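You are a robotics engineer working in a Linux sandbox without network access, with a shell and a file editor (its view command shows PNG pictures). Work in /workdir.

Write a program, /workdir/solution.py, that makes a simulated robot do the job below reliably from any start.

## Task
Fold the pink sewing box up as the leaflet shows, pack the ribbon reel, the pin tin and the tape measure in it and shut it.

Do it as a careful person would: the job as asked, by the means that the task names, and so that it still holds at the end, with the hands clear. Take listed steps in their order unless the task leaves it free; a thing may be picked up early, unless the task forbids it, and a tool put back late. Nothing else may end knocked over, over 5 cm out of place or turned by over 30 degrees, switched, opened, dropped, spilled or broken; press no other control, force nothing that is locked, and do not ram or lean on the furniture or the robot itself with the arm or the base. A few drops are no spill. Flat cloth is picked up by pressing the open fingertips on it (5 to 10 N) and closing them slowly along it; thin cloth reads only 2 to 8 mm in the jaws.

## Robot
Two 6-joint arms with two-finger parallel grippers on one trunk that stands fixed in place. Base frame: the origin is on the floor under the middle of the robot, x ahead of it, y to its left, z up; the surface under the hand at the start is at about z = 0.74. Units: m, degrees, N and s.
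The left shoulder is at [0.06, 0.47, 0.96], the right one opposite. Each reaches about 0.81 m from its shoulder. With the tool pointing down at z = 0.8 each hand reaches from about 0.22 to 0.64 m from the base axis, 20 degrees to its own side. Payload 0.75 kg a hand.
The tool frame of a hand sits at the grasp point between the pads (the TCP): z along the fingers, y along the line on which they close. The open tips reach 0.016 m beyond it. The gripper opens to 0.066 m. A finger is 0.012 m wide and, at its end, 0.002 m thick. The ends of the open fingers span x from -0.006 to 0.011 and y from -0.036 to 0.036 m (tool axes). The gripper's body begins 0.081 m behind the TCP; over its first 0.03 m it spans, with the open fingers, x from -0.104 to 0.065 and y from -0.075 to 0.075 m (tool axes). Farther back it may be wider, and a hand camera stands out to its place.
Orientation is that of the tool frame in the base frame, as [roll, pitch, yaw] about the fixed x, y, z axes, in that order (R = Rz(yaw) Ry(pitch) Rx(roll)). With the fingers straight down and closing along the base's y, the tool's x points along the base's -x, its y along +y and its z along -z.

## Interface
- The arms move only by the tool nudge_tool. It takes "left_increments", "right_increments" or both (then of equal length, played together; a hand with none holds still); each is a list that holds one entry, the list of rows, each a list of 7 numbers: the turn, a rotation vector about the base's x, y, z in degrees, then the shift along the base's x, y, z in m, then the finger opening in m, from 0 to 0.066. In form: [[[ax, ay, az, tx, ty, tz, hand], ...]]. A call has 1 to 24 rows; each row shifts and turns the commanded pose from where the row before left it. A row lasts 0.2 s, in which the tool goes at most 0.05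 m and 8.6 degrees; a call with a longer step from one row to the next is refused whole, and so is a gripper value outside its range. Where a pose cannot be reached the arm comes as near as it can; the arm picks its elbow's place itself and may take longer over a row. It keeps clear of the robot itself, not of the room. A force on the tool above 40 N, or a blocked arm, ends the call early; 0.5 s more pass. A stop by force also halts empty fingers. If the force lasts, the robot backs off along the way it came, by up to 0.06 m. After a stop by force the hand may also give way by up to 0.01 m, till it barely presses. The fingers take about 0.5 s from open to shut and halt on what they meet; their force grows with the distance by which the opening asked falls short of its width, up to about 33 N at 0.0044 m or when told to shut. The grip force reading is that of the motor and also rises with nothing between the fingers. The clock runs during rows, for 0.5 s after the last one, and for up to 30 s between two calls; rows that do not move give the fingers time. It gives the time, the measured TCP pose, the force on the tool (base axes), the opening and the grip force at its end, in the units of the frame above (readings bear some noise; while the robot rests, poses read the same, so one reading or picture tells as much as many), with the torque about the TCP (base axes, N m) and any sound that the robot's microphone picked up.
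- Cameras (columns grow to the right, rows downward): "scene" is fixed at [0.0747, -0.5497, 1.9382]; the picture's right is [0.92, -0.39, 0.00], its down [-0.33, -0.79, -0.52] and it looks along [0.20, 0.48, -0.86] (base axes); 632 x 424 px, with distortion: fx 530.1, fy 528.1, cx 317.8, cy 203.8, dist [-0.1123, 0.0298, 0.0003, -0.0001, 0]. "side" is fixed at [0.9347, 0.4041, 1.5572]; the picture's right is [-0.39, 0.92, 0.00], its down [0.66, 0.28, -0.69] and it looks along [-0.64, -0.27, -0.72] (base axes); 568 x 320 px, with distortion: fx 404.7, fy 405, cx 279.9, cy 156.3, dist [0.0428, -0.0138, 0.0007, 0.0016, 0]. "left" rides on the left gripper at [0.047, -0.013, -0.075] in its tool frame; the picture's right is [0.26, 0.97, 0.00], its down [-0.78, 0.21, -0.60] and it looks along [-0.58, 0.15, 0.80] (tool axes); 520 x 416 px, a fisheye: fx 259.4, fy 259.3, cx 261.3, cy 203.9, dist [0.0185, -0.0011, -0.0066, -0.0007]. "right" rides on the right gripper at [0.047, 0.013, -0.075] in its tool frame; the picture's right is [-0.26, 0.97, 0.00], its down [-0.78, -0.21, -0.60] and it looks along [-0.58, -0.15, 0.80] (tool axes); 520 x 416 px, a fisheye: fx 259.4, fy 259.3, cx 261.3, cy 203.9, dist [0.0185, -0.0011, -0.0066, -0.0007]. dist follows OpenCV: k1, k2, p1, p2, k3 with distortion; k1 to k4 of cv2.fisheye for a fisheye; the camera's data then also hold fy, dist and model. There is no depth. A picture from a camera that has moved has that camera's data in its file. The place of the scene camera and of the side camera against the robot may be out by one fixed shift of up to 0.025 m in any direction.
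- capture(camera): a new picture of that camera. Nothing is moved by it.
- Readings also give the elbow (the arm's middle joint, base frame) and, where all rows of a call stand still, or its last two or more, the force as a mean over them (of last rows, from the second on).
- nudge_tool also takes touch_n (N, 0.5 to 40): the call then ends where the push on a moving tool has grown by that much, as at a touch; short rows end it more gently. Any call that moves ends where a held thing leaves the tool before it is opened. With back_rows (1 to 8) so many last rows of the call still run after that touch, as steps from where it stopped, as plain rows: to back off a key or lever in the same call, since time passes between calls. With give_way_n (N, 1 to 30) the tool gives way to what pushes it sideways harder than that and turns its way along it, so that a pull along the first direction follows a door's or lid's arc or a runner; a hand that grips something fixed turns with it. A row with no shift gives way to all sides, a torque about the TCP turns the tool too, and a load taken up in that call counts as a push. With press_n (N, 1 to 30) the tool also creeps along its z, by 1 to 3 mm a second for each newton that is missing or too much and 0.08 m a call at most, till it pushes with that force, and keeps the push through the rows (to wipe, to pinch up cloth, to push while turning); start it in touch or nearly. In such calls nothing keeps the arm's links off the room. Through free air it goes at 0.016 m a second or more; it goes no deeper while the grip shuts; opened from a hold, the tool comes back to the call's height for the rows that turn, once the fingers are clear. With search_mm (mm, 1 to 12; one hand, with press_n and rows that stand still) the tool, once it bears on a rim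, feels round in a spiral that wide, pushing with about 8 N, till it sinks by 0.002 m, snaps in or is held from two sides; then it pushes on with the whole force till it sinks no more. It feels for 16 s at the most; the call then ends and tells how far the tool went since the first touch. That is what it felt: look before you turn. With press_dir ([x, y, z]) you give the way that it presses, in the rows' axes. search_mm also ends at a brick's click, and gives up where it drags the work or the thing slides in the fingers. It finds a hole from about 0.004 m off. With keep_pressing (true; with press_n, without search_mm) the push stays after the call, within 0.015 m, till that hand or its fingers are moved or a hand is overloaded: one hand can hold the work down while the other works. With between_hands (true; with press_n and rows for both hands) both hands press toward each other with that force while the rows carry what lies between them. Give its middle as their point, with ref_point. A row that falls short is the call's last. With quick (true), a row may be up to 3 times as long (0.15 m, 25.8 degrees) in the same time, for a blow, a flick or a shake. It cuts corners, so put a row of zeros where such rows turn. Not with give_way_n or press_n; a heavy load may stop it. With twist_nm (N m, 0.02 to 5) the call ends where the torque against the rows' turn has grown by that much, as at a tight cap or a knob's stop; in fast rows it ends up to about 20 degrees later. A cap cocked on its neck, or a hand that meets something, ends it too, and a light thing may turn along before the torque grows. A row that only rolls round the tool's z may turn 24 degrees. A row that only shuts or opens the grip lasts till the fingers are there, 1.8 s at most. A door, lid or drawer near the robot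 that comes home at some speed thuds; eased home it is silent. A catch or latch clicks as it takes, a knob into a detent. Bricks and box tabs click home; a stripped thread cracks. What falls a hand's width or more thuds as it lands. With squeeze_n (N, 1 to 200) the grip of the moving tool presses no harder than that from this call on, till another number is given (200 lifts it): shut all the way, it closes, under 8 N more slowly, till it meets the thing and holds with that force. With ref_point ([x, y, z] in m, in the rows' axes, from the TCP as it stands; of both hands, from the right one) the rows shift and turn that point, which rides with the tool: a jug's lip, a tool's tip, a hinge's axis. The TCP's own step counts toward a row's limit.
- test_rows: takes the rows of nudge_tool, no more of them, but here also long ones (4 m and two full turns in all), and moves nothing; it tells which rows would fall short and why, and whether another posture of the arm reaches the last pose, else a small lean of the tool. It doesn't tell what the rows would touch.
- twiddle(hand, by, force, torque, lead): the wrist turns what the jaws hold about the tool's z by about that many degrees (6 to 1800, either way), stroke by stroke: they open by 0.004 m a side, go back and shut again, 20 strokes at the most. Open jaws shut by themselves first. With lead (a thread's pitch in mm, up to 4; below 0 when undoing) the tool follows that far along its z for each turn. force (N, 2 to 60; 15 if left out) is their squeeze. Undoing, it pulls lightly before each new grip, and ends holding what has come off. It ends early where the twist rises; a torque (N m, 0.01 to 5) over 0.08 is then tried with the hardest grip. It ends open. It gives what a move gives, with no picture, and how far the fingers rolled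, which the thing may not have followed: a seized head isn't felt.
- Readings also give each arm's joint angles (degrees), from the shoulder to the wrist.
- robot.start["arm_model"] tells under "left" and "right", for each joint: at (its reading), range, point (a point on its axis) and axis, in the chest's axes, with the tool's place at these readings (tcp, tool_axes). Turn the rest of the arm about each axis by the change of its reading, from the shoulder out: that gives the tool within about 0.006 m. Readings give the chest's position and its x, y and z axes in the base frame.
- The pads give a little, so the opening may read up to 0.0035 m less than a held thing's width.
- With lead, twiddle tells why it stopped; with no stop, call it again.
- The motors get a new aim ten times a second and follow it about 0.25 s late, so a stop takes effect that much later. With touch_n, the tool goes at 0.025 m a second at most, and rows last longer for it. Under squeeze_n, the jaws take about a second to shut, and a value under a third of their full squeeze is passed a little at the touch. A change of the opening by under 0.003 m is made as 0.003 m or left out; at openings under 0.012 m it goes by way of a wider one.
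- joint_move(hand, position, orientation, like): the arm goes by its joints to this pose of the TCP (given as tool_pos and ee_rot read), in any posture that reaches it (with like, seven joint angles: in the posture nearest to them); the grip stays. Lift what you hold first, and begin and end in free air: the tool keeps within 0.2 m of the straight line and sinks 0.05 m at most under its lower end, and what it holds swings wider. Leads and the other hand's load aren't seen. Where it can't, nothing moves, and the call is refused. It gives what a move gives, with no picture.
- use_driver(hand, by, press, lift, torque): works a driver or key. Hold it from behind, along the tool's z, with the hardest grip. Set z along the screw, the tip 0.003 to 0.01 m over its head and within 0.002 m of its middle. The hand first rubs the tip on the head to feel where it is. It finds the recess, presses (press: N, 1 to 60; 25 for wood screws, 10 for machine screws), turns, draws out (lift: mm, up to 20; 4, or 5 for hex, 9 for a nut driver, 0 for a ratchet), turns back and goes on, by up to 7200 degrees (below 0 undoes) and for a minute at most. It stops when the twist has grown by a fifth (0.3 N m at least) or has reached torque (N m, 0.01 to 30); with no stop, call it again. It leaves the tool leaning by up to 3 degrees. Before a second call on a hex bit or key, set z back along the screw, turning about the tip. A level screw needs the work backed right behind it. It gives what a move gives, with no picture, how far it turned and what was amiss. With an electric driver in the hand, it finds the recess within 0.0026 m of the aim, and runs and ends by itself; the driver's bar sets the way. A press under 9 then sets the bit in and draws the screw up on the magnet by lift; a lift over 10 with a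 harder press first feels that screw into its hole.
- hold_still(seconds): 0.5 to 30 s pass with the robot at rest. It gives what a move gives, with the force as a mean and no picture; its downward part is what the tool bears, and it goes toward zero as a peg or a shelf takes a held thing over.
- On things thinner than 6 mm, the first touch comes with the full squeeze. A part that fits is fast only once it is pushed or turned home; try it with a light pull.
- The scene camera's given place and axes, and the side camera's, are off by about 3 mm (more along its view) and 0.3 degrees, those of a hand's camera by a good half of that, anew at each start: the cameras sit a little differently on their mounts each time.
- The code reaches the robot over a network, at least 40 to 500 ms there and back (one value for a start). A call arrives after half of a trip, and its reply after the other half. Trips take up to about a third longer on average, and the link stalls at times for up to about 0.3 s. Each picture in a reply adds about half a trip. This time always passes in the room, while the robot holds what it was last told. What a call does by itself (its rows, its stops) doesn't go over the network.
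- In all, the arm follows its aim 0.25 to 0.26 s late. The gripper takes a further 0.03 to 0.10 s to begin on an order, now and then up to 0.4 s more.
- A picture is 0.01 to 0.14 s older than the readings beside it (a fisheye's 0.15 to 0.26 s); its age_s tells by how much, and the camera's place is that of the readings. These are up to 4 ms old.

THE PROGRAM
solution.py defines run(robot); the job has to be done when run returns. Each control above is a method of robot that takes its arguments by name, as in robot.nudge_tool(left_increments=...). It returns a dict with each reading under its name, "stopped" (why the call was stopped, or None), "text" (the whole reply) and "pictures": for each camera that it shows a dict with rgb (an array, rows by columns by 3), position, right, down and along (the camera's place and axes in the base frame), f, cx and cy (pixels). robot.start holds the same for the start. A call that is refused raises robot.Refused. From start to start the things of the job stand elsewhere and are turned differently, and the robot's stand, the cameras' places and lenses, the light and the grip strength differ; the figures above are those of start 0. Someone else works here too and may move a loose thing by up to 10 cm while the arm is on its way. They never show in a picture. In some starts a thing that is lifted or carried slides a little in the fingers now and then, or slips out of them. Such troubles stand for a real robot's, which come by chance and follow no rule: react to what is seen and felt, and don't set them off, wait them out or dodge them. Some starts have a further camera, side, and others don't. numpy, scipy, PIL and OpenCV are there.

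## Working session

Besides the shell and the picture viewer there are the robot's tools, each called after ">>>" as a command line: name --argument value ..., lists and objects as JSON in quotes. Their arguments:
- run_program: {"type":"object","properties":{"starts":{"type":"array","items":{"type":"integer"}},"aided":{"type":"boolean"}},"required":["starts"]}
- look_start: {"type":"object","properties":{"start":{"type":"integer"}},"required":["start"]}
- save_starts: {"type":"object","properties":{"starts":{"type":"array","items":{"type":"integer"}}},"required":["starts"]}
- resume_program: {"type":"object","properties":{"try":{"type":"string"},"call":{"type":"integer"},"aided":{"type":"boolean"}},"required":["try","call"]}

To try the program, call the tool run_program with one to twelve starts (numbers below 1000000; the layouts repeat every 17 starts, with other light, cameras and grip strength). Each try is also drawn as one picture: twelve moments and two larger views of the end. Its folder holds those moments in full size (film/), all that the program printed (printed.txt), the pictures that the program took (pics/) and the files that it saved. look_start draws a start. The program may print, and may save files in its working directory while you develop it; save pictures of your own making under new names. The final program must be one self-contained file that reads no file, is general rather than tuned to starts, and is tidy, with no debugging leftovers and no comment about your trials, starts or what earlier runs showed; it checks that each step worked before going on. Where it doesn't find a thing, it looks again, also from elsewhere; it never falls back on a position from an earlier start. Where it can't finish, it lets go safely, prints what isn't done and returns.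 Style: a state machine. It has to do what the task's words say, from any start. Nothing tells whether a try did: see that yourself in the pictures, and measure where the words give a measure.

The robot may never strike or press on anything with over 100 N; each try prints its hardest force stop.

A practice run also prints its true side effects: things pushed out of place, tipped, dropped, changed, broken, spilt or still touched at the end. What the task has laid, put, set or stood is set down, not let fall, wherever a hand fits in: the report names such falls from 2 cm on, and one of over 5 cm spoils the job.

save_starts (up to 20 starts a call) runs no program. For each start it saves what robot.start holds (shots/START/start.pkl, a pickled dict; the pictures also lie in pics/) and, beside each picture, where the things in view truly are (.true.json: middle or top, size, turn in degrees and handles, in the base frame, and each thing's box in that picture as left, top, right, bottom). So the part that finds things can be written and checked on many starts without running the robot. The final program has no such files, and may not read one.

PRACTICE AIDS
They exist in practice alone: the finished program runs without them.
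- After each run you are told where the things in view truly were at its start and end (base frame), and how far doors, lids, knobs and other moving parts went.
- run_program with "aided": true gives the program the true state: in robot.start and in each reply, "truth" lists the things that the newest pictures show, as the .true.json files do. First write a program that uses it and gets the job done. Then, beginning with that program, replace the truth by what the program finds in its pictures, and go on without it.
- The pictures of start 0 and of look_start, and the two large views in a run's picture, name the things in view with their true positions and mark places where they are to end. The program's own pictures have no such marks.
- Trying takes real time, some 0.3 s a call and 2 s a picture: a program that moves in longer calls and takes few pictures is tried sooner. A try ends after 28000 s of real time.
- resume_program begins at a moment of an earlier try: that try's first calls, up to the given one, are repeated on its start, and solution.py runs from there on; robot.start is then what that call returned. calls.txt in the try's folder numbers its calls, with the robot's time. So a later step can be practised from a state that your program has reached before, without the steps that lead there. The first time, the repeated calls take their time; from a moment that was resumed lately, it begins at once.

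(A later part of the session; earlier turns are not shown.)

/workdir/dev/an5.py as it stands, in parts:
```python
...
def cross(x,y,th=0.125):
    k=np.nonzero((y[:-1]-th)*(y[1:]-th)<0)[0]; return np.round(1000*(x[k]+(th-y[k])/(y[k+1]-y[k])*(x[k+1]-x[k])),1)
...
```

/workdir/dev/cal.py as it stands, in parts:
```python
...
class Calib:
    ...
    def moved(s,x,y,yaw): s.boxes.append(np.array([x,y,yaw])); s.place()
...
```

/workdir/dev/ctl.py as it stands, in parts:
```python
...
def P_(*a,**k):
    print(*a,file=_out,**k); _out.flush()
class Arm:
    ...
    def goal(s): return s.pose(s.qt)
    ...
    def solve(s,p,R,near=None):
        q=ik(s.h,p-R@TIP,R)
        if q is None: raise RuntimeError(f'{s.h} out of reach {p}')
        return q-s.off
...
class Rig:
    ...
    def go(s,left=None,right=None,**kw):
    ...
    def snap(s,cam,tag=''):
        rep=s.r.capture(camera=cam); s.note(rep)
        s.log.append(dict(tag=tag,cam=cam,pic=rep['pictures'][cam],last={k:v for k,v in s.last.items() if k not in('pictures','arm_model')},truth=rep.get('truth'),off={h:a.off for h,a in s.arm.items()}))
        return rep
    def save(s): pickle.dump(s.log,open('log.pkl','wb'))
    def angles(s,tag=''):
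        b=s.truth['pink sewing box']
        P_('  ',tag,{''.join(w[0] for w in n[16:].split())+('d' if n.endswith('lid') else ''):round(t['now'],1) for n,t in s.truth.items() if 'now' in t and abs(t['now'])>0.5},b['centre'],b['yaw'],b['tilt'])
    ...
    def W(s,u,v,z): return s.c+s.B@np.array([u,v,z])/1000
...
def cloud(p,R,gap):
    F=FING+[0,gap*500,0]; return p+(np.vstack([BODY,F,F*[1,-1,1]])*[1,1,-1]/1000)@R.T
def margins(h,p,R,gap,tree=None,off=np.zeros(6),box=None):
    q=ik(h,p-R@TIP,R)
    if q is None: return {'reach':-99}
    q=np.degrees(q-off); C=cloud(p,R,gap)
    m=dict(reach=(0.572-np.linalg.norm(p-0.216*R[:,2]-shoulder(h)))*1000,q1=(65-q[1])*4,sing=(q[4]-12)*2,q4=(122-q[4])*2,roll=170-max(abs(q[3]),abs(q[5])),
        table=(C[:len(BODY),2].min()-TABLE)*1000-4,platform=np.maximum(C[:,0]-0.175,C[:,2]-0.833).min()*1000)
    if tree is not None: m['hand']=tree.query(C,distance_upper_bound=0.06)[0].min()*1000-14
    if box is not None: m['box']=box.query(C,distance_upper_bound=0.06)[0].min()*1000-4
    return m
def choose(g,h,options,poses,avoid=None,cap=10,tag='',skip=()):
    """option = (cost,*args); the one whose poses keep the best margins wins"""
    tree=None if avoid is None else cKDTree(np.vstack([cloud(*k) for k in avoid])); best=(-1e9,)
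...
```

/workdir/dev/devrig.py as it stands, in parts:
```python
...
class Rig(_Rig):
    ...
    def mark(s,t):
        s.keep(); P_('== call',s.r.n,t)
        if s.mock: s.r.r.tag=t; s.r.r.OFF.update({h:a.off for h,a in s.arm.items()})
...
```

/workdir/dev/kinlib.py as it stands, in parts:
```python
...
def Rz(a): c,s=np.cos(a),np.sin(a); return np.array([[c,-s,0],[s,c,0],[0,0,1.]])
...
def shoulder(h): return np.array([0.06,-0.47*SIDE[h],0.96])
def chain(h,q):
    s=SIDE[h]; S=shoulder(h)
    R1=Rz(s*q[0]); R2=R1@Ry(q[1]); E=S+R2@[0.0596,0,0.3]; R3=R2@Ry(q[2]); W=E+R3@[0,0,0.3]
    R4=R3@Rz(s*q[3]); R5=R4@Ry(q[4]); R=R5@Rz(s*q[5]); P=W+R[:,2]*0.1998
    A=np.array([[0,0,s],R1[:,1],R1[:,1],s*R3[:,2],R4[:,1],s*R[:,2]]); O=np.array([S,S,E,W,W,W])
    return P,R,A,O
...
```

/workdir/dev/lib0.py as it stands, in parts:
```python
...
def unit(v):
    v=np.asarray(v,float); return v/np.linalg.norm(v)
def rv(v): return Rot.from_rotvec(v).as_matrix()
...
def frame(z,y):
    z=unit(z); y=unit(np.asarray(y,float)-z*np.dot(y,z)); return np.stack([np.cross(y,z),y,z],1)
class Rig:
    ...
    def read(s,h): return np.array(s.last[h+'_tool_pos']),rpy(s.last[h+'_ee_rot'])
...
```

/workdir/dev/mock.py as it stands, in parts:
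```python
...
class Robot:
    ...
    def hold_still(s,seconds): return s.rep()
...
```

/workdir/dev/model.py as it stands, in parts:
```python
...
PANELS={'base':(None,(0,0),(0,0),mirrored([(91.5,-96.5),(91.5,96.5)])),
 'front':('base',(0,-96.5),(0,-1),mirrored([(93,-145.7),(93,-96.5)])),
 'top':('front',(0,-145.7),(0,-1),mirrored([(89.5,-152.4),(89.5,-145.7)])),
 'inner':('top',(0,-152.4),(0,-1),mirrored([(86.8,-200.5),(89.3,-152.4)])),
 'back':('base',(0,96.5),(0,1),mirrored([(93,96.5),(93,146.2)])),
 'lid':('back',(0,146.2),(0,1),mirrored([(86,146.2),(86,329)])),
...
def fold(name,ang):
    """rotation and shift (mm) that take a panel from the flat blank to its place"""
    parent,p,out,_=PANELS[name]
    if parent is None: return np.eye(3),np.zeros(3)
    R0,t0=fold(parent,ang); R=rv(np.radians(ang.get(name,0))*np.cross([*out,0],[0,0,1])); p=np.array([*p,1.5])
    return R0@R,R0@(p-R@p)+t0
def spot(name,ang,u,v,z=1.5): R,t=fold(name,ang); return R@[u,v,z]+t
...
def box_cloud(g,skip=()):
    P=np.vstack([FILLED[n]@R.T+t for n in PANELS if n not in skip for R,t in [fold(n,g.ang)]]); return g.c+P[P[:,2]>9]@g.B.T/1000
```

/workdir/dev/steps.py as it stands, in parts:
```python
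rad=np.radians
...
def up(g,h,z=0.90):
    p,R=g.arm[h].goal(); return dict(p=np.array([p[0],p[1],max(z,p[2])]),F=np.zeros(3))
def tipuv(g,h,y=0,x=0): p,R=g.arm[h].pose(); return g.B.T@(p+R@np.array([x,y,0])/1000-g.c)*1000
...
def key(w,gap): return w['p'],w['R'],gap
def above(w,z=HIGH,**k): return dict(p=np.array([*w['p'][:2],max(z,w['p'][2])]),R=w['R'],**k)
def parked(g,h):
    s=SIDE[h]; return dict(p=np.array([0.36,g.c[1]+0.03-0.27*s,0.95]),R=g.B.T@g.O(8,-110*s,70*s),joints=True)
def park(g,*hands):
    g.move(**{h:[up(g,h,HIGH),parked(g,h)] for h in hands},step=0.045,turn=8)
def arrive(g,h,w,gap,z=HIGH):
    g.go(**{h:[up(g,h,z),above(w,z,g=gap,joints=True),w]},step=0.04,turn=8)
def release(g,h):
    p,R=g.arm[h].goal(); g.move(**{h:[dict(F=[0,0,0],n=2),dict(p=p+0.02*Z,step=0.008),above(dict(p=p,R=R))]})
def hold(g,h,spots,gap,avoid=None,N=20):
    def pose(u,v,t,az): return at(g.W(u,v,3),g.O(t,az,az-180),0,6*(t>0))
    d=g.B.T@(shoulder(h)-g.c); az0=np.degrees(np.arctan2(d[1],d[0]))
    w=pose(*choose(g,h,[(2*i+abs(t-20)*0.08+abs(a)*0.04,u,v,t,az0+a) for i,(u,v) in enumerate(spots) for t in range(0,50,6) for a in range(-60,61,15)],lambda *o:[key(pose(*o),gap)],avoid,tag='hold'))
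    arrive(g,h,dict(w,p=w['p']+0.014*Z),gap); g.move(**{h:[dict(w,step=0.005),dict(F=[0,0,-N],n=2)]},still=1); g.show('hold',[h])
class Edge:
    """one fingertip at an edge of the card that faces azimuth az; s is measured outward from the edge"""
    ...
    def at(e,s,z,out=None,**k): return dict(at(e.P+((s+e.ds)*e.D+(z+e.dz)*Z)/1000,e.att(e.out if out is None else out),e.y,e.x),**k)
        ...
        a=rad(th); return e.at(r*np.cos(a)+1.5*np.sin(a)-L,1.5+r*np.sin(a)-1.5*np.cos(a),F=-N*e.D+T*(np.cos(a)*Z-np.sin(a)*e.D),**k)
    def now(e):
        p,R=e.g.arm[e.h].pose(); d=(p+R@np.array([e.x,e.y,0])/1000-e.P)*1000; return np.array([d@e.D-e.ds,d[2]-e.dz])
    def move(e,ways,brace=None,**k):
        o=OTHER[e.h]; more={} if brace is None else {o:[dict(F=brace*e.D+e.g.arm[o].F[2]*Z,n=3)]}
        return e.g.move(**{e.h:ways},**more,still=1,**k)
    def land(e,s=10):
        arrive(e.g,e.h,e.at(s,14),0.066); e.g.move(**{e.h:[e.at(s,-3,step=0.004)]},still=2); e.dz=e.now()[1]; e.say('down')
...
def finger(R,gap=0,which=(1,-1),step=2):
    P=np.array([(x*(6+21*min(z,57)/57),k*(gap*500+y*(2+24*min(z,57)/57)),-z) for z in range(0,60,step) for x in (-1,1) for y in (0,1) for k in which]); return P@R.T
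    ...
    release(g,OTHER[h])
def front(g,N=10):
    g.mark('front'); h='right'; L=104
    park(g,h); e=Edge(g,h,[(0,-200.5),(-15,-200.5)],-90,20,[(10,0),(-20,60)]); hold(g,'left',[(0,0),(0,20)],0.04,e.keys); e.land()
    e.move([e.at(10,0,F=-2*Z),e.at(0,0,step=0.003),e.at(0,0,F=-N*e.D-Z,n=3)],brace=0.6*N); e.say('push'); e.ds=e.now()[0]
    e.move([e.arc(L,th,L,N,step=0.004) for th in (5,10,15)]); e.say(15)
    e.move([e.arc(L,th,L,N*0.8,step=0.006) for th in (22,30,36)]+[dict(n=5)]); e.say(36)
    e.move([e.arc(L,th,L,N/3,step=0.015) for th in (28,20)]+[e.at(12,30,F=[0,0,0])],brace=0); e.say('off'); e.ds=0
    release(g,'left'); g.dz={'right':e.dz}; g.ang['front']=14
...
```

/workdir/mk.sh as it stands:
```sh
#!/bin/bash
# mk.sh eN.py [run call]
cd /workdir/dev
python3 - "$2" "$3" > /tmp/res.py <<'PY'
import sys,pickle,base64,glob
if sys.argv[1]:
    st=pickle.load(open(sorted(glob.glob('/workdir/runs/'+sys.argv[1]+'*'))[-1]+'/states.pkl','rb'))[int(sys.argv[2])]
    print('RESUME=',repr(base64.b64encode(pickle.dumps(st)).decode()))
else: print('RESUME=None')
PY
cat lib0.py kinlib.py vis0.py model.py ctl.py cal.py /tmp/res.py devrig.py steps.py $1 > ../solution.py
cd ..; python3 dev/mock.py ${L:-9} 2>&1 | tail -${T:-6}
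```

```bash
cd /workdir && sed -i 's/devrig.py steps.py \$1/devrig.py steps.py steps2.py $1/' mk.sh && python3 - <<'E'
import re
s=open('dev/ctl.py').read()
s=s.replace("""    if box is not None: m['box']=box.query(C,distance_upper_bound=0.06)[0].min()*1000-4
""","""    if box is not None:
        O=chain(h,np.radians(q))[3]
        m['box']=box.query(C,distance_upper_bound=0.06)[0].min()*1000-4; m['forearm']=box.query(np.linspace(O[2],O[3],10),distance_upper_bound=0.1)[0].min()*1000-45
""")
open('dev/ctl.py','w').write(s)
s=open('dev/steps.py').read()
s=s[:s.index('def front(g')]
s=s.replace("""def arrive(g,h,w,gap,z=HIGH):
    g.go(**{h:[up(g,h,z),above(w,z,g=gap,joints=True),w]},step=0.04,turn=8)
""","""def route(g,h,w,gap,low=0.84):
    a=g.arm[h]; o=g.arm[OTHER[h]]; box=box_cloud(g); box=cKDTree(box) if len(box) else None; tree=cKDTree(cloud(*o.pose(),o.grip)); best=(-1e9,)
    for z in np.arange(low,1.09,0.04):
        try: q0,q1=[a.solve(k['p'],k['R']) for k in (dict(up(g,h,z),R=a.goal()[1]),above(w,z))]
        except RuntimeError: continue
        m=min(v for t in np.linspace(0,1,9)[1:-1] for n,v in margins(h,*a.pose(q0+t*(q1-q0)),max(gap,a.grip),tree,a.off,box).items() if n in('table','platform','hand','box','forearm'))
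        best=max(best,(min(m,15),-z))
        if m>=15: break
    g.worst.append((round(best[0]),'route',g.r.n)); z=-best[1]
    return [up(g,h,z),above(w,z,g=gap,joints=True),w]
def arrive(g,h,w,gap,z=0.84): g.go(**{h:route(g,h,w,gap,z)},step=0.04,turn=8)
""")
s=s.replace("""    g.move(**{h:[up(g,h,HIGH),parked(g,h)] for h in hands},step=0.045,turn=8)""","""    g.move(**{h:route(g,h,parked(g,h),g.arm[h].grip,HIGH) for h in hands},step=0.045,turn=8)""")
s=s.replace("""def hold(g,h,spots,gap,avoid=None,N=20):""","""def hold(g,h,spots,gap,avoid=None,N=20,skip=()):""").replace("avoid,tag='hold'))","avoid,tag='hold',skip=skip))")
s=s.replace("""    def now(e):""","""    def ramp(e,L,th,d,N,**k):
        a,o=rad(th),rad(e.out); return e.at(L*np.cos(a)-L-d*np.sin(o),1.5+L*np.sin(a)-d*np.cos(o),F=-N*e.D+1.5*(np.cos(a)*Z-np.sin(a)*e.D),**k)
    def now(e):""")
open('dev/steps.py','w').write(s)
E
cat > dev/steps2.py <<'E'
NAMES={'front wall':'front','wall top':'top','inner wall':'inner','back wall':'back','lid':'lid','tuck flap':'flap'}
for k,n in ((-1,'left'),(1,'right')): NAMES.update({n+' side':('side',k),n+' front ear':('fear',k),n+' back ear':('bear',k),n+' lid wing':('wing',k)})
def see(g,tag,cams=('scene',),**guess):
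    g.ang.update(guess)
    if g.mock: return
    for c in cams: g.snap(c,tag)
    for n,t in g.truth.items():
        if n[16:] in NAMES: g.ang[NAMES[n[16:]]]=t['now']
    b=g.truth['pink sewing box']; g.cal.moved(b['centre'][0]-0.003,b['centre'][1]-0.003,rad(b['yaw']-0.5)); g.angles('see '+tag)
def say(g,h,t):
    a=g.arm[h]; P_(t,tipuv(g,h).round(1),'err',np.round(g.B.T@(a.pose()[0]-a.goal()[0])*1000,1),g.last[h+'_opening'],g.last[h+'_grip_force'],np.round(g.B.T@g.last[h+'_wrist_force']),end=' '); g.angles()
def front(g,N=10):
    g.mark('front'); h='right'; L=104
    park(g,h); e=Edge(g,h,[(0,-200.5),(-15,-200.5)],-90,24,[(10,0),(-20,60),(-118,88)],skip=(('fear',1),('fear',-1))); hold(g,'left',[(0,20),(0,40),(0,60)],0.04,e.keys); e.land()
    e.move([e.at(10,0,F=-2*Z),e.at(0,0,step=0.003),e.at(0,0,F=-N*e.D-Z,n=3)],brace=0.6*N); e.say('push'); e.ds=e.now()[0]
    e.move([e.arc(L,th,L,N,step=0.004) for th in (5,10,15,18)]+[dict(n=6)]); e.say(18)
    e.move([e.arc(L,th,L,N/3,step=0.012) for th in (14,10)]+[e.at(14,14,F=[0,0,0]),e.at(12,0,F=-2*Z,step=0.005)],brace=2); e.say('off')
    e.move([e.at(-3,0,step=0.003,F=-3*e.D-Z)]); e.say('in')
    e.move([e.ramp(L,*k,step=0.005) for k in ((12,7,4),(22,10,4),(35,14,3))]); e.say(35)
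    e.move([e.ramp(L,*k,step=0.01) for k in ((50,16,2),(70,16,1),(95,16,0))]+[dict(n=10)]); e.say(95)
    e.move([e.ramp(L,th,16,0,step=0.02) for th in (75,55,35)]+[e.at(0,60,F=[0,0,0])],brace=0); e.say('off')
    release(g,'left'); g.dz={'right':e.dz}; park(g,h); see(g,'front',('scene','left','right'),front=47,top=7)
def shift(g,goal,N=10):
    g.mark('shift'); cur=g.cal.boxes[-1].copy(); d=np.array(goal)-cur; e=unit([*d[:2],0])
    def pose(t,az,f=0):
        w=at(g.W(0,0,3),g.O(t,az,az-180),0,6*(t>0)); T=Rz(f*d[2]); return dict(p=g.c+T@(w['p']-g.c)+[*(f*d[:2]),0],R=T@w['R'])
    dd=g.B.T@(shoulder('left')-g.c); az0=np.degrees(np.arctan2(dd[1],dd[0]))
    o=choose(g,'left',[(t*0.1+abs(a)*0.04,t,az0+a) for t in range(0,40,5) for a in range(-60,61,15)],lambda *o:[key(pose(*o,f),0.05) for f in (0,1)],tag='shift',skip=list(PANELS))
    w=pose(*o); arrive(g,'left',dict(w,p=w['p']+0.014*Z),0.05); g.move(left=[dict(w,step=0.005),dict(F=[0,0,-N],n=2)],still=1)
    g.move(left=[dict(pose(*o,f),F=0.5*N*e-N*Z,step=0.01) for f in (0.25,0.5,0.75,1)]+[dict(F=-N*Z)],turn=2,still=1); g.cal.moved(*goal); release(g,'left'); see(g,'shift',('scene','left'))
def wrap(g):
    g.mark('wrap'); dz=g.dz['right']; h='right'; D=-g.B[:,1]; axis=np.cross(Z,D); f0=g.ang['front']
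    def pose(t,u,v,z,out,gap,**k):
        """the inner fingertip at (v,z), fingers leaning outward by out"""
        R=rv(rad(out)*axis)@g.O(t,180,0); return dict(at(g.W(u,v,z+dz),R,-(gap/2)*np.sign(R[:,1]@D),6),g=gap/1000,**k)
    def on(fw,top,inn,r=36,off=2):
        p=spot('inner',dict(front=fw,top=top,inner=inn),0,-152.4-r,-off); return p[1],p[2]
    def pinch(inn,r,zA,vA=-99):
        v,z=on(90,90,inn,r,0); return v,z,np.degrees(np.arctan2(z-zA,v-vA)),np.hypot(z-zA,v-vA)
    stages={'up':[(*on(a,0,0),40,0) for a in np.linspace(f0-14,90,5)],
        'over':[(*on(90,30,0),40,5),(*on(90,55,5),38,25),pinch(0,36,30)],'down':[pinch(20,36,30),pinch(40,36,27)],'down2':[pinch(55,36,21),pinch(70,36,17)]}
    poses=lambda t,u:[(w['p'],w['R'],w['g']) for k in stages.values() for w in (pose(t,u,*k[0]),pose(t,u,*k[-1]))]
    t,u=choose(g,h,[(abs(t-15)*0.1+abs(u)*0.05,t,u) for t in range(0,46,5) for u in (0,-20)],poses,tag='wrap',skip=(('fear',1),('fear',-1),'front','top','inner'))
    hold(g,'left',[(0,55),(0,70),(20,70),(0,82)],0.03,poses(t,u),N=16); v,z,_,_=stages['up'][0]; arrive(g,h,pose(t,u,v-25,z,40,0),0)
    for name,k in stages.items():
        g.move(right=[pose(t,u,*x,step=0.007) for x in k],still=2,turn=4); say(g,h,name); g.snap('left',name)
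    g.mark('pinch')
    for gap in (14,0):
        g.move(right=[dict(pose(t,u,-93.2+gap/2,17,0,gap),n=3)],still=4); say(g,h,gap)
    g.snap('left','pinch')
    g.move(right=[dict(g=0.04,n=3)],still=3); say(g,h,'open'); g.move(right=[up(g,h,HIGH)],still=1); release(g,'left'); park(g,h); see(g,'wrapped',('scene','left','right'),front=90,top=90,inner=90)
    if g.mock: g.ang.update({(n,k):90 for n in('side','fear') for k in(1,-1)})
LID=('back','lid','flap',('wing',1),('wing',-1))
def raise_lid(g,N=5):
    g.mark('raise'); h='left'; L=274
    park(g,h); e=Edge(g,h,[(0,370.5),(25,370.5)],90,20,[(10,0),(-80,195),(-280,255)]); hold(g,'right',[(0,0),(20,20),(0,-20),(30,30)],0.03,e.keys,N=20); e.land()
    e.move([e.at(10,0,F=-2*Z),e.at(0,0,step=0.003),e.at(0,0,F=-N*e.D-Z,n=3)],brace=0.6*N); e.say('push'); e.ds=e.now()[0]
    def arc(th,n,**k): return dict(e.arc(L,th,L,n,**k),F=-n*(np.cos(rad(th))*e.D+np.sin(rad(th))*Z))
    e.move([arc(th,N,step=0.005) for th in (2,5,10)]); e.say(10)
    e.move([arc(th,N,step=0.012) for th in (16,22,28,34,40,46)]+[dict(n=5)]); e.say(46)
    e.move([e.arc(L,th,L+14,0,step=0.02) for th in (44,30,15,4)],brace=0); e.say('off'); see(g,'raised1',back=18)
    p=spot('flap',g.ang,0,370.5); th0=np.degrees(np.arctan2(p[2],p[1]-96.5)); P_('th0',th0)
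    e.move([e.ramp(L,max(th0-4,4),16,0,step=0.012)]+[e.ramp(L,th,20,0,step=0.025) for th in np.linspace(th0,98,9)]+[dict(n=10)]); e.say(98)
    e.move([e.ramp(L,th,20,0,step=0.035) for th in (85,70,55,42)]); e.say('off'); g.move(left=[up(g,h,1.0)]); see(g,'raised2',('scene','left'),back=48,lid=3)
def on_panel(g,name,ang,u,v,n,d,flip,**k):
    R,t=fold(name,{**g.ang,**ang}); A=g.B@R; return dict(p=g.W(*t)+A@[u,v,1.5+n]/1000,R=A@frame(d,[0,0,flip]),**k)
def holder(g): a=g.arm['right']; return [(*a.pose(),a.grip)]
def wing(g,k,top=115,gap=0.012):
    g.mark(f'wing {k}'); h='left'; n=('wing',k)
    def grip(psi,flip,th,back=0,**kw):
        d=np.array([-k*np.sin(rad(psi)),-np.cos(rad(psi)),0]); return on_panel(g,n,{n:th},k*113-back*d[0],296-back*d[1],0,d,flip,**kw)
    o=choose(g,h,[(abs(psi-18)*0.2,psi,f) for psi in range(6,31,6) for f in (1,-1)],lambda *o:[key(grip(*o,th),0.01) for th in (0,40,80,top)]+[key(grip(*o,0,45),0.05)],holder(g),tag='wing',skip=LID)
    arrive(g,h,grip(*o,0,45),0.05); g.go(left=[grip(*o,0)],step=0.015); g.move(left=[dict(g=0,n=3)],still=2); say(g,h,'pinched')
    g.move(left=[grip(*o,th) for th in np.linspace(0,top,9)]+[dict(n=8)],turn=7); say(g,h,'twisted'); g.snap('scene','twisted')
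    g.move(left=[grip(*o,th) for th in np.linspace(top,65,4)]+[dict(g=0.025,n=3),grip(*o,65,45)],turn=8); g.ang[n]=63; see(g,'wing1')
    def vee(psi,flip,r,inner,outer,back=0,**kw):
        d=np.array([-k*np.sin(rad(psi)),-np.cos(rad(psi)),0]); return on_panel(g,'lid',{},k*(86+r)-back*d[0],293-back*d[1],(inner-outer)/2,d,flip,g=(inner+outer)/1000,**kw)
    o=choose(g,h,[(abs(psi-20)*0.2,psi,f) for psi in range(8,33,6) for f in (1,-1)],lambda *o:[key(vee(*o,r,25,22),0.047) for r in (40,-25)],holder(g),tag='vee',skip=LID)
    arrive(g,h,vee(*o,40,25,22,45),0.047); g.go(left=[vee(*o,40,25,22)],step=0.015)
    g.move(left=[vee(*o,-4,25,22,step=0.008)],still=1); say(g,h,'vee1')
    g.move(left=[vee(*o,-8,25,4,n=3),vee(*o,-24,22,2,step=0.006)],still=1); say(g,h,'vee2')
    g.move(left=[vee(*o,-24,gap*1000-1.5,1.5,n=3)],still=12); say(g,h,'flat'); g.snap('scene','flat')
    g.move(left=[vee(*o,-24,52,10,n=4),vee(*o,-24,52,10,50)],still=1); g.ang[n]=93; see(g,'wing2')
def flap(g,top=110,gap=0.006):
    g.mark('flap'); h='left'; b0=g.ang['back']; d=[0,-1,0]
    def grip(u,flip,low,th,back=0,**kw): return on_panel(g,'flap',{'flap':th,'back':b0+(low-b0)*min(1,th/top)},u,354+back,0,d,flip,**kw)
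    o=choose(g,h,[(abs(low-25)*0.1,0,f,low) for low in range(10,46,5) for f in (1,-1)],lambda *o:[key(grip(*o,th),0.01) for th in (0,40,80,top)]+[key(grip(*o,0,35),0.05)],holder(g),tag='flap',skip=LID)
    arrive(g,h,grip(*o,0,35),0.05); g.go(left=[grip(*o,0)],step=0.015); g.move(left=[dict(g=0,n=3)],still=2); say(g,h,'pinched')
    g.move(left=[grip(*o,th) for th in np.linspace(0,top,9)]+[dict(n=8)],turn=7); say(g,h,'twisted'); g.snap('scene','twisted')
    def let(th,back=0): return on_panel(g,'flap',{'flap':th,'back':b0-5},o[0],354+back,0,d,o[1])
    g.move(left=[grip(*o,90),let(62),dict(g=0.025,n=3),let(62,35)],turn=8); see(g,'flap1',flap=60)
    def vee(flip,r,inner,outer,**kw): return on_panel(g,'lid',{},0,329+r,(inner-outer)/2,d,flip,g=(inner+outer)/1000,**kw)
    o=choose(g,h,[(0,f) for f in (1,-1)],lambda *o:[key(vee(*o,r,25,22),0.047) for r in (40,-25)],holder(g),tag='vee',skip=LID)
    arrive(g,h,vee(*o,40,25,22),0.047)
    g.move(left=[vee(*o,-8,25,22,step=0.008)],still=1); say(g,h,'vee1')
    g.move(left=[vee(*o,-10,25,4,n=3),vee(*o,-30,22,2,step=0.006)],still=1); say(g,h,'vee2')
    g.move(left=[vee(*o,-30,gap*1000-1.5,1.5,n=3)],still=15); say(g,h,'flat'); g.snap('scene','flat')
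    g.move(left=[vee(*o,-30,54,10,n=4),vee(*o,20,54,10)],still=1); see(g,'flap2',('scene','left'),flap=100)
def shut(g,r=120,N=14):
    g.mark('shut'); a0=g.ang['back']+g.ang['lid']; l0=g.ang['lid']; D=-g.B[:,1]
    def push(u,t,az,a,**k):
        b=min(a-l0,90); R=g.O(t,az,az-180); A,o=fold('lid',{'back':b,'lid':a-b}); A=g.B@A; rr=np.interp(a,[90,130],[160,r]); F=finger(R)@A; F=F[F[:,1]<183-rr]
        return dict(p=g.W(*o)+A@[u,146.2+rr,-F[:,2].max()]/1000,R=R,**k)
    def poses(*o): return [key(push(*o,a),0) for a in (a0-8,90,135,180)]
    o=choose(g,'left',[(abs(t-25)*0.1+abs(az-110)*0.03+abs(u-20)*0.03,u,t,az) for u in (0,20,40) for t in range(15,46,5) for az in range(80,151,15)],poses,tag='push',skip=LID)
    def stop(u,out,t): R=rv(rad(out)*np.cross(Z,D))@g.O(t,180,0); return at(g.W(u,-94.5,52.2+g.dz['right']),R,0,6*(t>0))
    w=stop(*choose(g,'right',[(abs(out-32)*0.2+t*0.03+abs(u)*0.03,u,out,t) for u in (0,-20,-40) for out in (28,32,36,40) for t in range(0,41,5)],lambda *o:[key(stop(*o),0)],poses(*o)[2:],tag='stop',skip=('front','top','inner',('fear',1),('fear',-1))))
    arrive(g,'right',dict(w,p=w['p']+0.012*Z),0); g.move(right=[dict(w,step=0.004),dict(F=-N*Z,n=2)],still=1); say(g,'right','stop')
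    arrive(g,'left',push(*o,a0-10),0)
    for lo,hi in ((a0-10,95),(95,120),(120,140),(140,160),(160,170),(170,182)):
        g.move(left=[push(*o,a,step=0.012) for a in np.linspace(lo,hi,5)[1:]],still=1); say(g,'left',hi); g.snap('right',f'shut{hi}')
    g.move(left=[dict(F=-10*Z,n=3)],still=10); say(g,'left','pressed'); release(g,'right'); release(g,'left'); park(g,'left','right'); see(g,'shut',('scene','left','right'))
    g.r.hold_still(seconds=5); see(g,'later')
E
cat > dev/e17.py <<'E'
def run(robot):
    g=Rig(robot)
    try:
        see(g,'start'); front(g); shift(g,(0.39,0.06,rad(10))); wrap(g)
        raise_lid(g); wing(g,1); wing(g,-1); flap(g); release(g,'right'); shut(g)
        g.mark('end')
    finally: g.save()
E
L=15 T=40 ./mk.sh e17.py 026 140; grep -E "choose|==" /tmp/mock/out.txt
```

```text
[]
Traceback (most recent call last):
  File "/workdir/dev/mock.py", line 53, in <module>
    r=Robot(int(i)%17); r.mock=True; r.OFF=OFF; M['run'](r); print('start',i,'calls',r.n,'time',r.cur['time_s'])
                                                ~~~~~~~~^^^
  File "/workdir/solution.py", line 617, in run
    see(g,'start'); front(g); shift(g,(0.39,0.06,rad(10))); wrap(g)
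                              ~~~~~^^^^^^^^^^^^^^^^^^^^^^^
  File "/workdir/solution.py", line 528, in shift
    o=choose(g,'left',[(t*0.1+abs(a)*0.04,t,az0+a) for t in range(0,40,5) for a in range(-60,61,15)],lambda *o:[key(pose(*o,f),0.05) for f in (0,1)],tag='shift',skip=list(PANELS))
  File "/workdir/solution.py", line 287, in choose
    box=box_cloud(g,skip); box=cKDTree(box) if len(box) else None
  File "/workdir/solution.py", line 169, in box_cloud
    P=np.vstack([FILLED[n]@R.T+t for n in PANELS if n not in skip for R,t in [fold(n,g.ang)]]); return g.c+P[P[:,2]>9]@g.B.T/1000
ValueError: need at least one array to concatenate
== call 140 front
  choose edge right [   0.  -200.5   24.    16.    -1. ] 10 ok
  choose hold left [  0.   60.   18.  140.3] 10 box
== call 154 shift
```

```bash
cd /workdir && sed -i "s/tag='shift',skip=list(PANELS))/tag='shift',skip=list(PANELS)[1:])/" dev/steps2.py && L=15 T=40 ./mk.sh e17.py 026 140; grep -E "choose|==" /tmp/mock/out.txt
```

```text
[(6, 'sing', 'hold')]
Traceback (most recent call last):
  File "/workdir/dev/mock.py", line 53, in <module>
    r=Robot(int(i)%17); r.mock=True; r.OFF=OFF; M['run'](r); print('start',i,'calls',r.n,'time',r.cur['time_s'])
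                                                ~~~~~~~~^^^
  File "/workdir/solution.py", line 618, in run
    raise_lid(g); wing(g,1); wing(g,-1); flap(g); release(g,'right'); shut(g)
                  ~~~~^^^^^
  File "/workdir/solution.py", line 578, in wing
    o=choose(g,h,[(abs(psi-20)*0.2,psi,f) for psi in range(8,33,6) for f in (1,-1)],lambda *o:[key(vee(*o,r,25,22),0.047) for r in (40,-25)],holder(g),tag='vee',skip=LID)
  File "/workdir/solution.py", line 291, in choose
    for k in poses(*o[1:]):
             ~~~~~^^^^^^^^
  File "/workdir/solution.py", line 578, in <lambda>
    o=choose(g,h,[(abs(psi-20)*0.2,psi,f) for psi in range(8,33,6) for f in (1,-1)],lambda *o:[key(vee(*o,r,25,22),0.047) for r in (40,-25)],holder(g),tag='vee',skip=LID)
                                                                                                   ~~~^^^^^^^^^^^^
  File "/workdir/solution.py", line 577, in vee
    d=np.array([-k*np.sin(rad(psi)),-np.cos(rad(psi)),0]); return on_panel(g,'lid',{},k*(86+r)-back*d[0],293-back*d[1],(inner-outer)/2,d,flip,g=(inner+outer)/1000,**kw)
                                                                  ~~~~~~~~^^^^^^^^^^^^^^^^^^^^^^^^^^^^^^^^^^^^^^^^^^^^^^^^^^^^^^^^^^^^^^^^^^^^^^^^^^^^^^^^^^^^^^^^^^^^^^
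TypeError: on_panel() got multiple values for argument 'g'
== call 140 front
  choose edge right [   0.  -200.5   24.    16.    -1. ] 10 ok
  choose hold left [  0.   60.   18.  140.3] 10 box
== call 154 shift
  choose shift left [  0.  125.3] 10 ok
== call 158 wrap
  choose wrap right [15  0] 10 ok
  choose hold left [  0.   70.   24.  133.8] 6 sing
== call 169 pinch
== call 176 raise
  choose edge left [  0.  370.5  20.   20.    1. ] 10 ok
  choose hold right [   0.     0.    18.  -131.9] 9 reach
== call 190 wing 1
  choose wing left [18 -1] 10 ok
```

```bash
cd /workdir && sed -i "s/^def on_panel(g,name,ang,u,v,n,d,flip,\*\*k):/def on_panel(g,name,ang,u,v,n,d,flip,\/,**k):/" dev/steps2.py && L=15 T=40 ./mk.sh e17.py 026 140; grep -E "choose|==" /tmp/mock/out.txt
```

```text
92 shut {'hands': 6}
93 shut {'hands': 7}
[(6, 'sing', 'hold')]
start 15 calls 94 time 571.4
== call 140 front
  choose edge right [   0.  -200.5   24.    16.    -1. ] 10 ok
  choose hold left [  0.   60.   18.  140.3] 10 box
== call 154 shift
  choose shift left [  0.  125.3] 10 ok
== call 158 wrap
  choose wrap right [15  0] 10 ok
  choose hold left [  0.   70.   24.  133.8] 6 sing
== call 169 pinch
== call 176 raise
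  choose edge left [  0.  370.5  20.   20.    1. ] 10 ok
  choose hold right [   0.     0.    18.  -131.9] 9 reach
== call 190 wing 1
  choose wing left [18 -1] 10 ok
  choose vee left [20 -1] 10 ok
== call 204 wing -1
  choose wing left [12 -1] 10 ok
  choose vee left [ 8 -1] 10 ok
== call 218 flap
  choose flap left [ 0 -1 25] 10 ok
  choose vee left [-1] 10 ok
== call 232 shut
  choose push left [ 20  25 110] 10 ok
  choose stop right [ 0 36  0] 10 ok
== call 252 end
```

```bash
cd /workdir && sed -i "s/release(g,'right'); release(g,'left'); park(g,'left','right'); see(g,'shut'/release(g,'left'); park(g,'left'); release(g,'right'); park(g,'right'); see(g,'shut'/" dev/steps2.py && L=15 T=40 ./mk.sh e17.py 026 140
```

```text
[(6, 'sing', 'hold')]
start 15 calls 95 time 573.7
```

>>> resume_program --try "026_start15" --call 140 --aided true

```text
start 15: the program ran to its end; ended at 630 s after 164 calls; force stops 20, the hardest at 155 N; side effects: none; picture: runs/027_start15/film.png
truly, at the start (base frame, m): pink sewing box middle [0.404, 0.082, 0.741], turned -2.0 degrees; ribbon reel middle [0.492, -0.251, 0.753], turned -86.0 degrees; pink sewing box inside top [0.404, 0.084, 0.743], turned -2.0 degrees; pin tin middle [0.409, -0.272, 0.753], turned -72.0 degrees; tape measure middle [0.328, -0.295, 0.753], turned -66.0 degrees; pink sewing box left side middle [0.287, 0.086, 0.741], turned to 0.0 degrees (shut 90.0, open 0.0); notions tray middle [0.409, -0.272, 0.744], turned -76.0 degrees; pink sewing box left front ear middle [0.283, -0.037, 0.741], turned to -0.0 degrees (shut 90.0, open 0.0); pink sewing box front wall middle [0.399, -0.039, 0.741], turned to -0.0 degrees (shut 90.0, open 0.0); pink sewing box wall top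 middle [0.399, -0.067, 0.741], turned to -0.0 degrees (shut 90.0, open 0.0); pink sewing box left back ear middle [0.292, 0.206, 0.741], turned to 0.0 degrees (shut 90.0, open 0.0); pink sewing box inner wall middle [0.398, -0.095, 0.741], turned to 0.0 degrees (shut 90.0, open 0.0); pink sewing box back wall middle [0.408, 0.203, 0.741], turned to -0.0 degrees (shut 90.0, open 0.0); pink sewing box right side middle [0.52, 0.078, 0.741], turned to 0.0 degrees (shut 90.0, open 0.0); pink sewing box right front ear middle [0.515, -0.044, 0.741], turned to -0.0 degrees (shut 90.0, open 0.0); black test lead middle [0.717, -0.45, 0.758]
truly, at the end (base frame, m): pink sewing box middle [0.403, 0.082, 0.742], turned 8.0 degrees; ribbon reel middle [0.492, -0.251, 0.753], turned -86.0 degrees; pink sewing box inside top [0.402, 0.084, 0.743], turned 8.0 degrees; pin tin middle [0.409, -0.272, 0.753], turned -72.0 degrees; tape measure middle [0.328, -0.295, 0.753], turned -66.0 degrees; pink sewing box inner wall middle [0.423, -0.056, 0.808], turned to 4.8 degrees (shut 90.0, open 0.0); pink sewing box lid flap middle [0.351, 0.427, 0.742], turned to 1.3 degrees (shut 90.0, open 0.0); pink sewing box lid middle [0.368, 0.317, 0.741], turned to 0.0 degrees (shut 90.0, open 0.0); pink sewing box wall top middle [0.422, -0.045, 0.783], turned to 12.8 degrees (shut 90.0, open 0.0); pink sewing box left lid wing middle [0.262, 0.305, 0.742], turned to 1.3 degrees (shut 90.0, open 0.0); pink sewing box right lid wing middle [0.472, 0.336, 0.742], turned to 1.3 degrees (shut 90.0, open 0.0); pink sewing box left front ear middle [0.343, -0.023, 0.776], turned to 86.1 degrees (shut 90.0, open 0.0); pink sewing box front wall middle [0.419, -0.029, 0.761], turned to 50.6 degrees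 (shut 90.0, open 0.0); pink sewing box back wall middle [0.385, 0.202, 0.742], turned to -0.0 degrees (shut 90.0, open 0.0); pink sewing box left back ear middle [0.313, 0.167, 0.775], turned to 83.1 degrees (shut 90.0, open 0.0); pink sewing box right back ear middle [0.464, 0.19, 0.775], turned to 80.9 degrees (shut 90.0, open 0.0)
truly, parts that move: pink sewing box left side turns from 90 (shut) to 0 (open) degrees: 0 at the start, 0 to 91 on the way, 66.2 at the end; pink sewing box left front ear turns from 90 (shut) to 0 (open) degrees: -0 at the start, -0.9 to 147.1 on the way, 86.1 at the end; pink sewing box front wall turns from 90 (shut) to 0 (open) degrees: -0 at the start, -0 to 105.6 on the way, 50.6 at the end; pink sewing box wall top turns from 90 (shut) to 0 (open) degrees: -0 at the start, -0 to 23.8 on the way, 12.8 at the end; pink sewing box left back ear turns from 90 (shut) to 0 (open) degrees: 0 at the start, -0.9 to 144 on the way, 83.1 at the end; pink sewing box inner wall turns from 90 (shut) to 0 (open) degrees: 0 at the start, 0 to 12.1 on the way, 4.8 at the end; pink sewing box back wall turns from 90 (shut) to 0 (open) degrees: -0 at the start, -0 to -0 on the way, -0 at the end; pink sewing box right side turns from 90 (shut) to 0 (open) degrees: 0 at the start, 0 to 84.1 on the way, 66.1 at the end
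```

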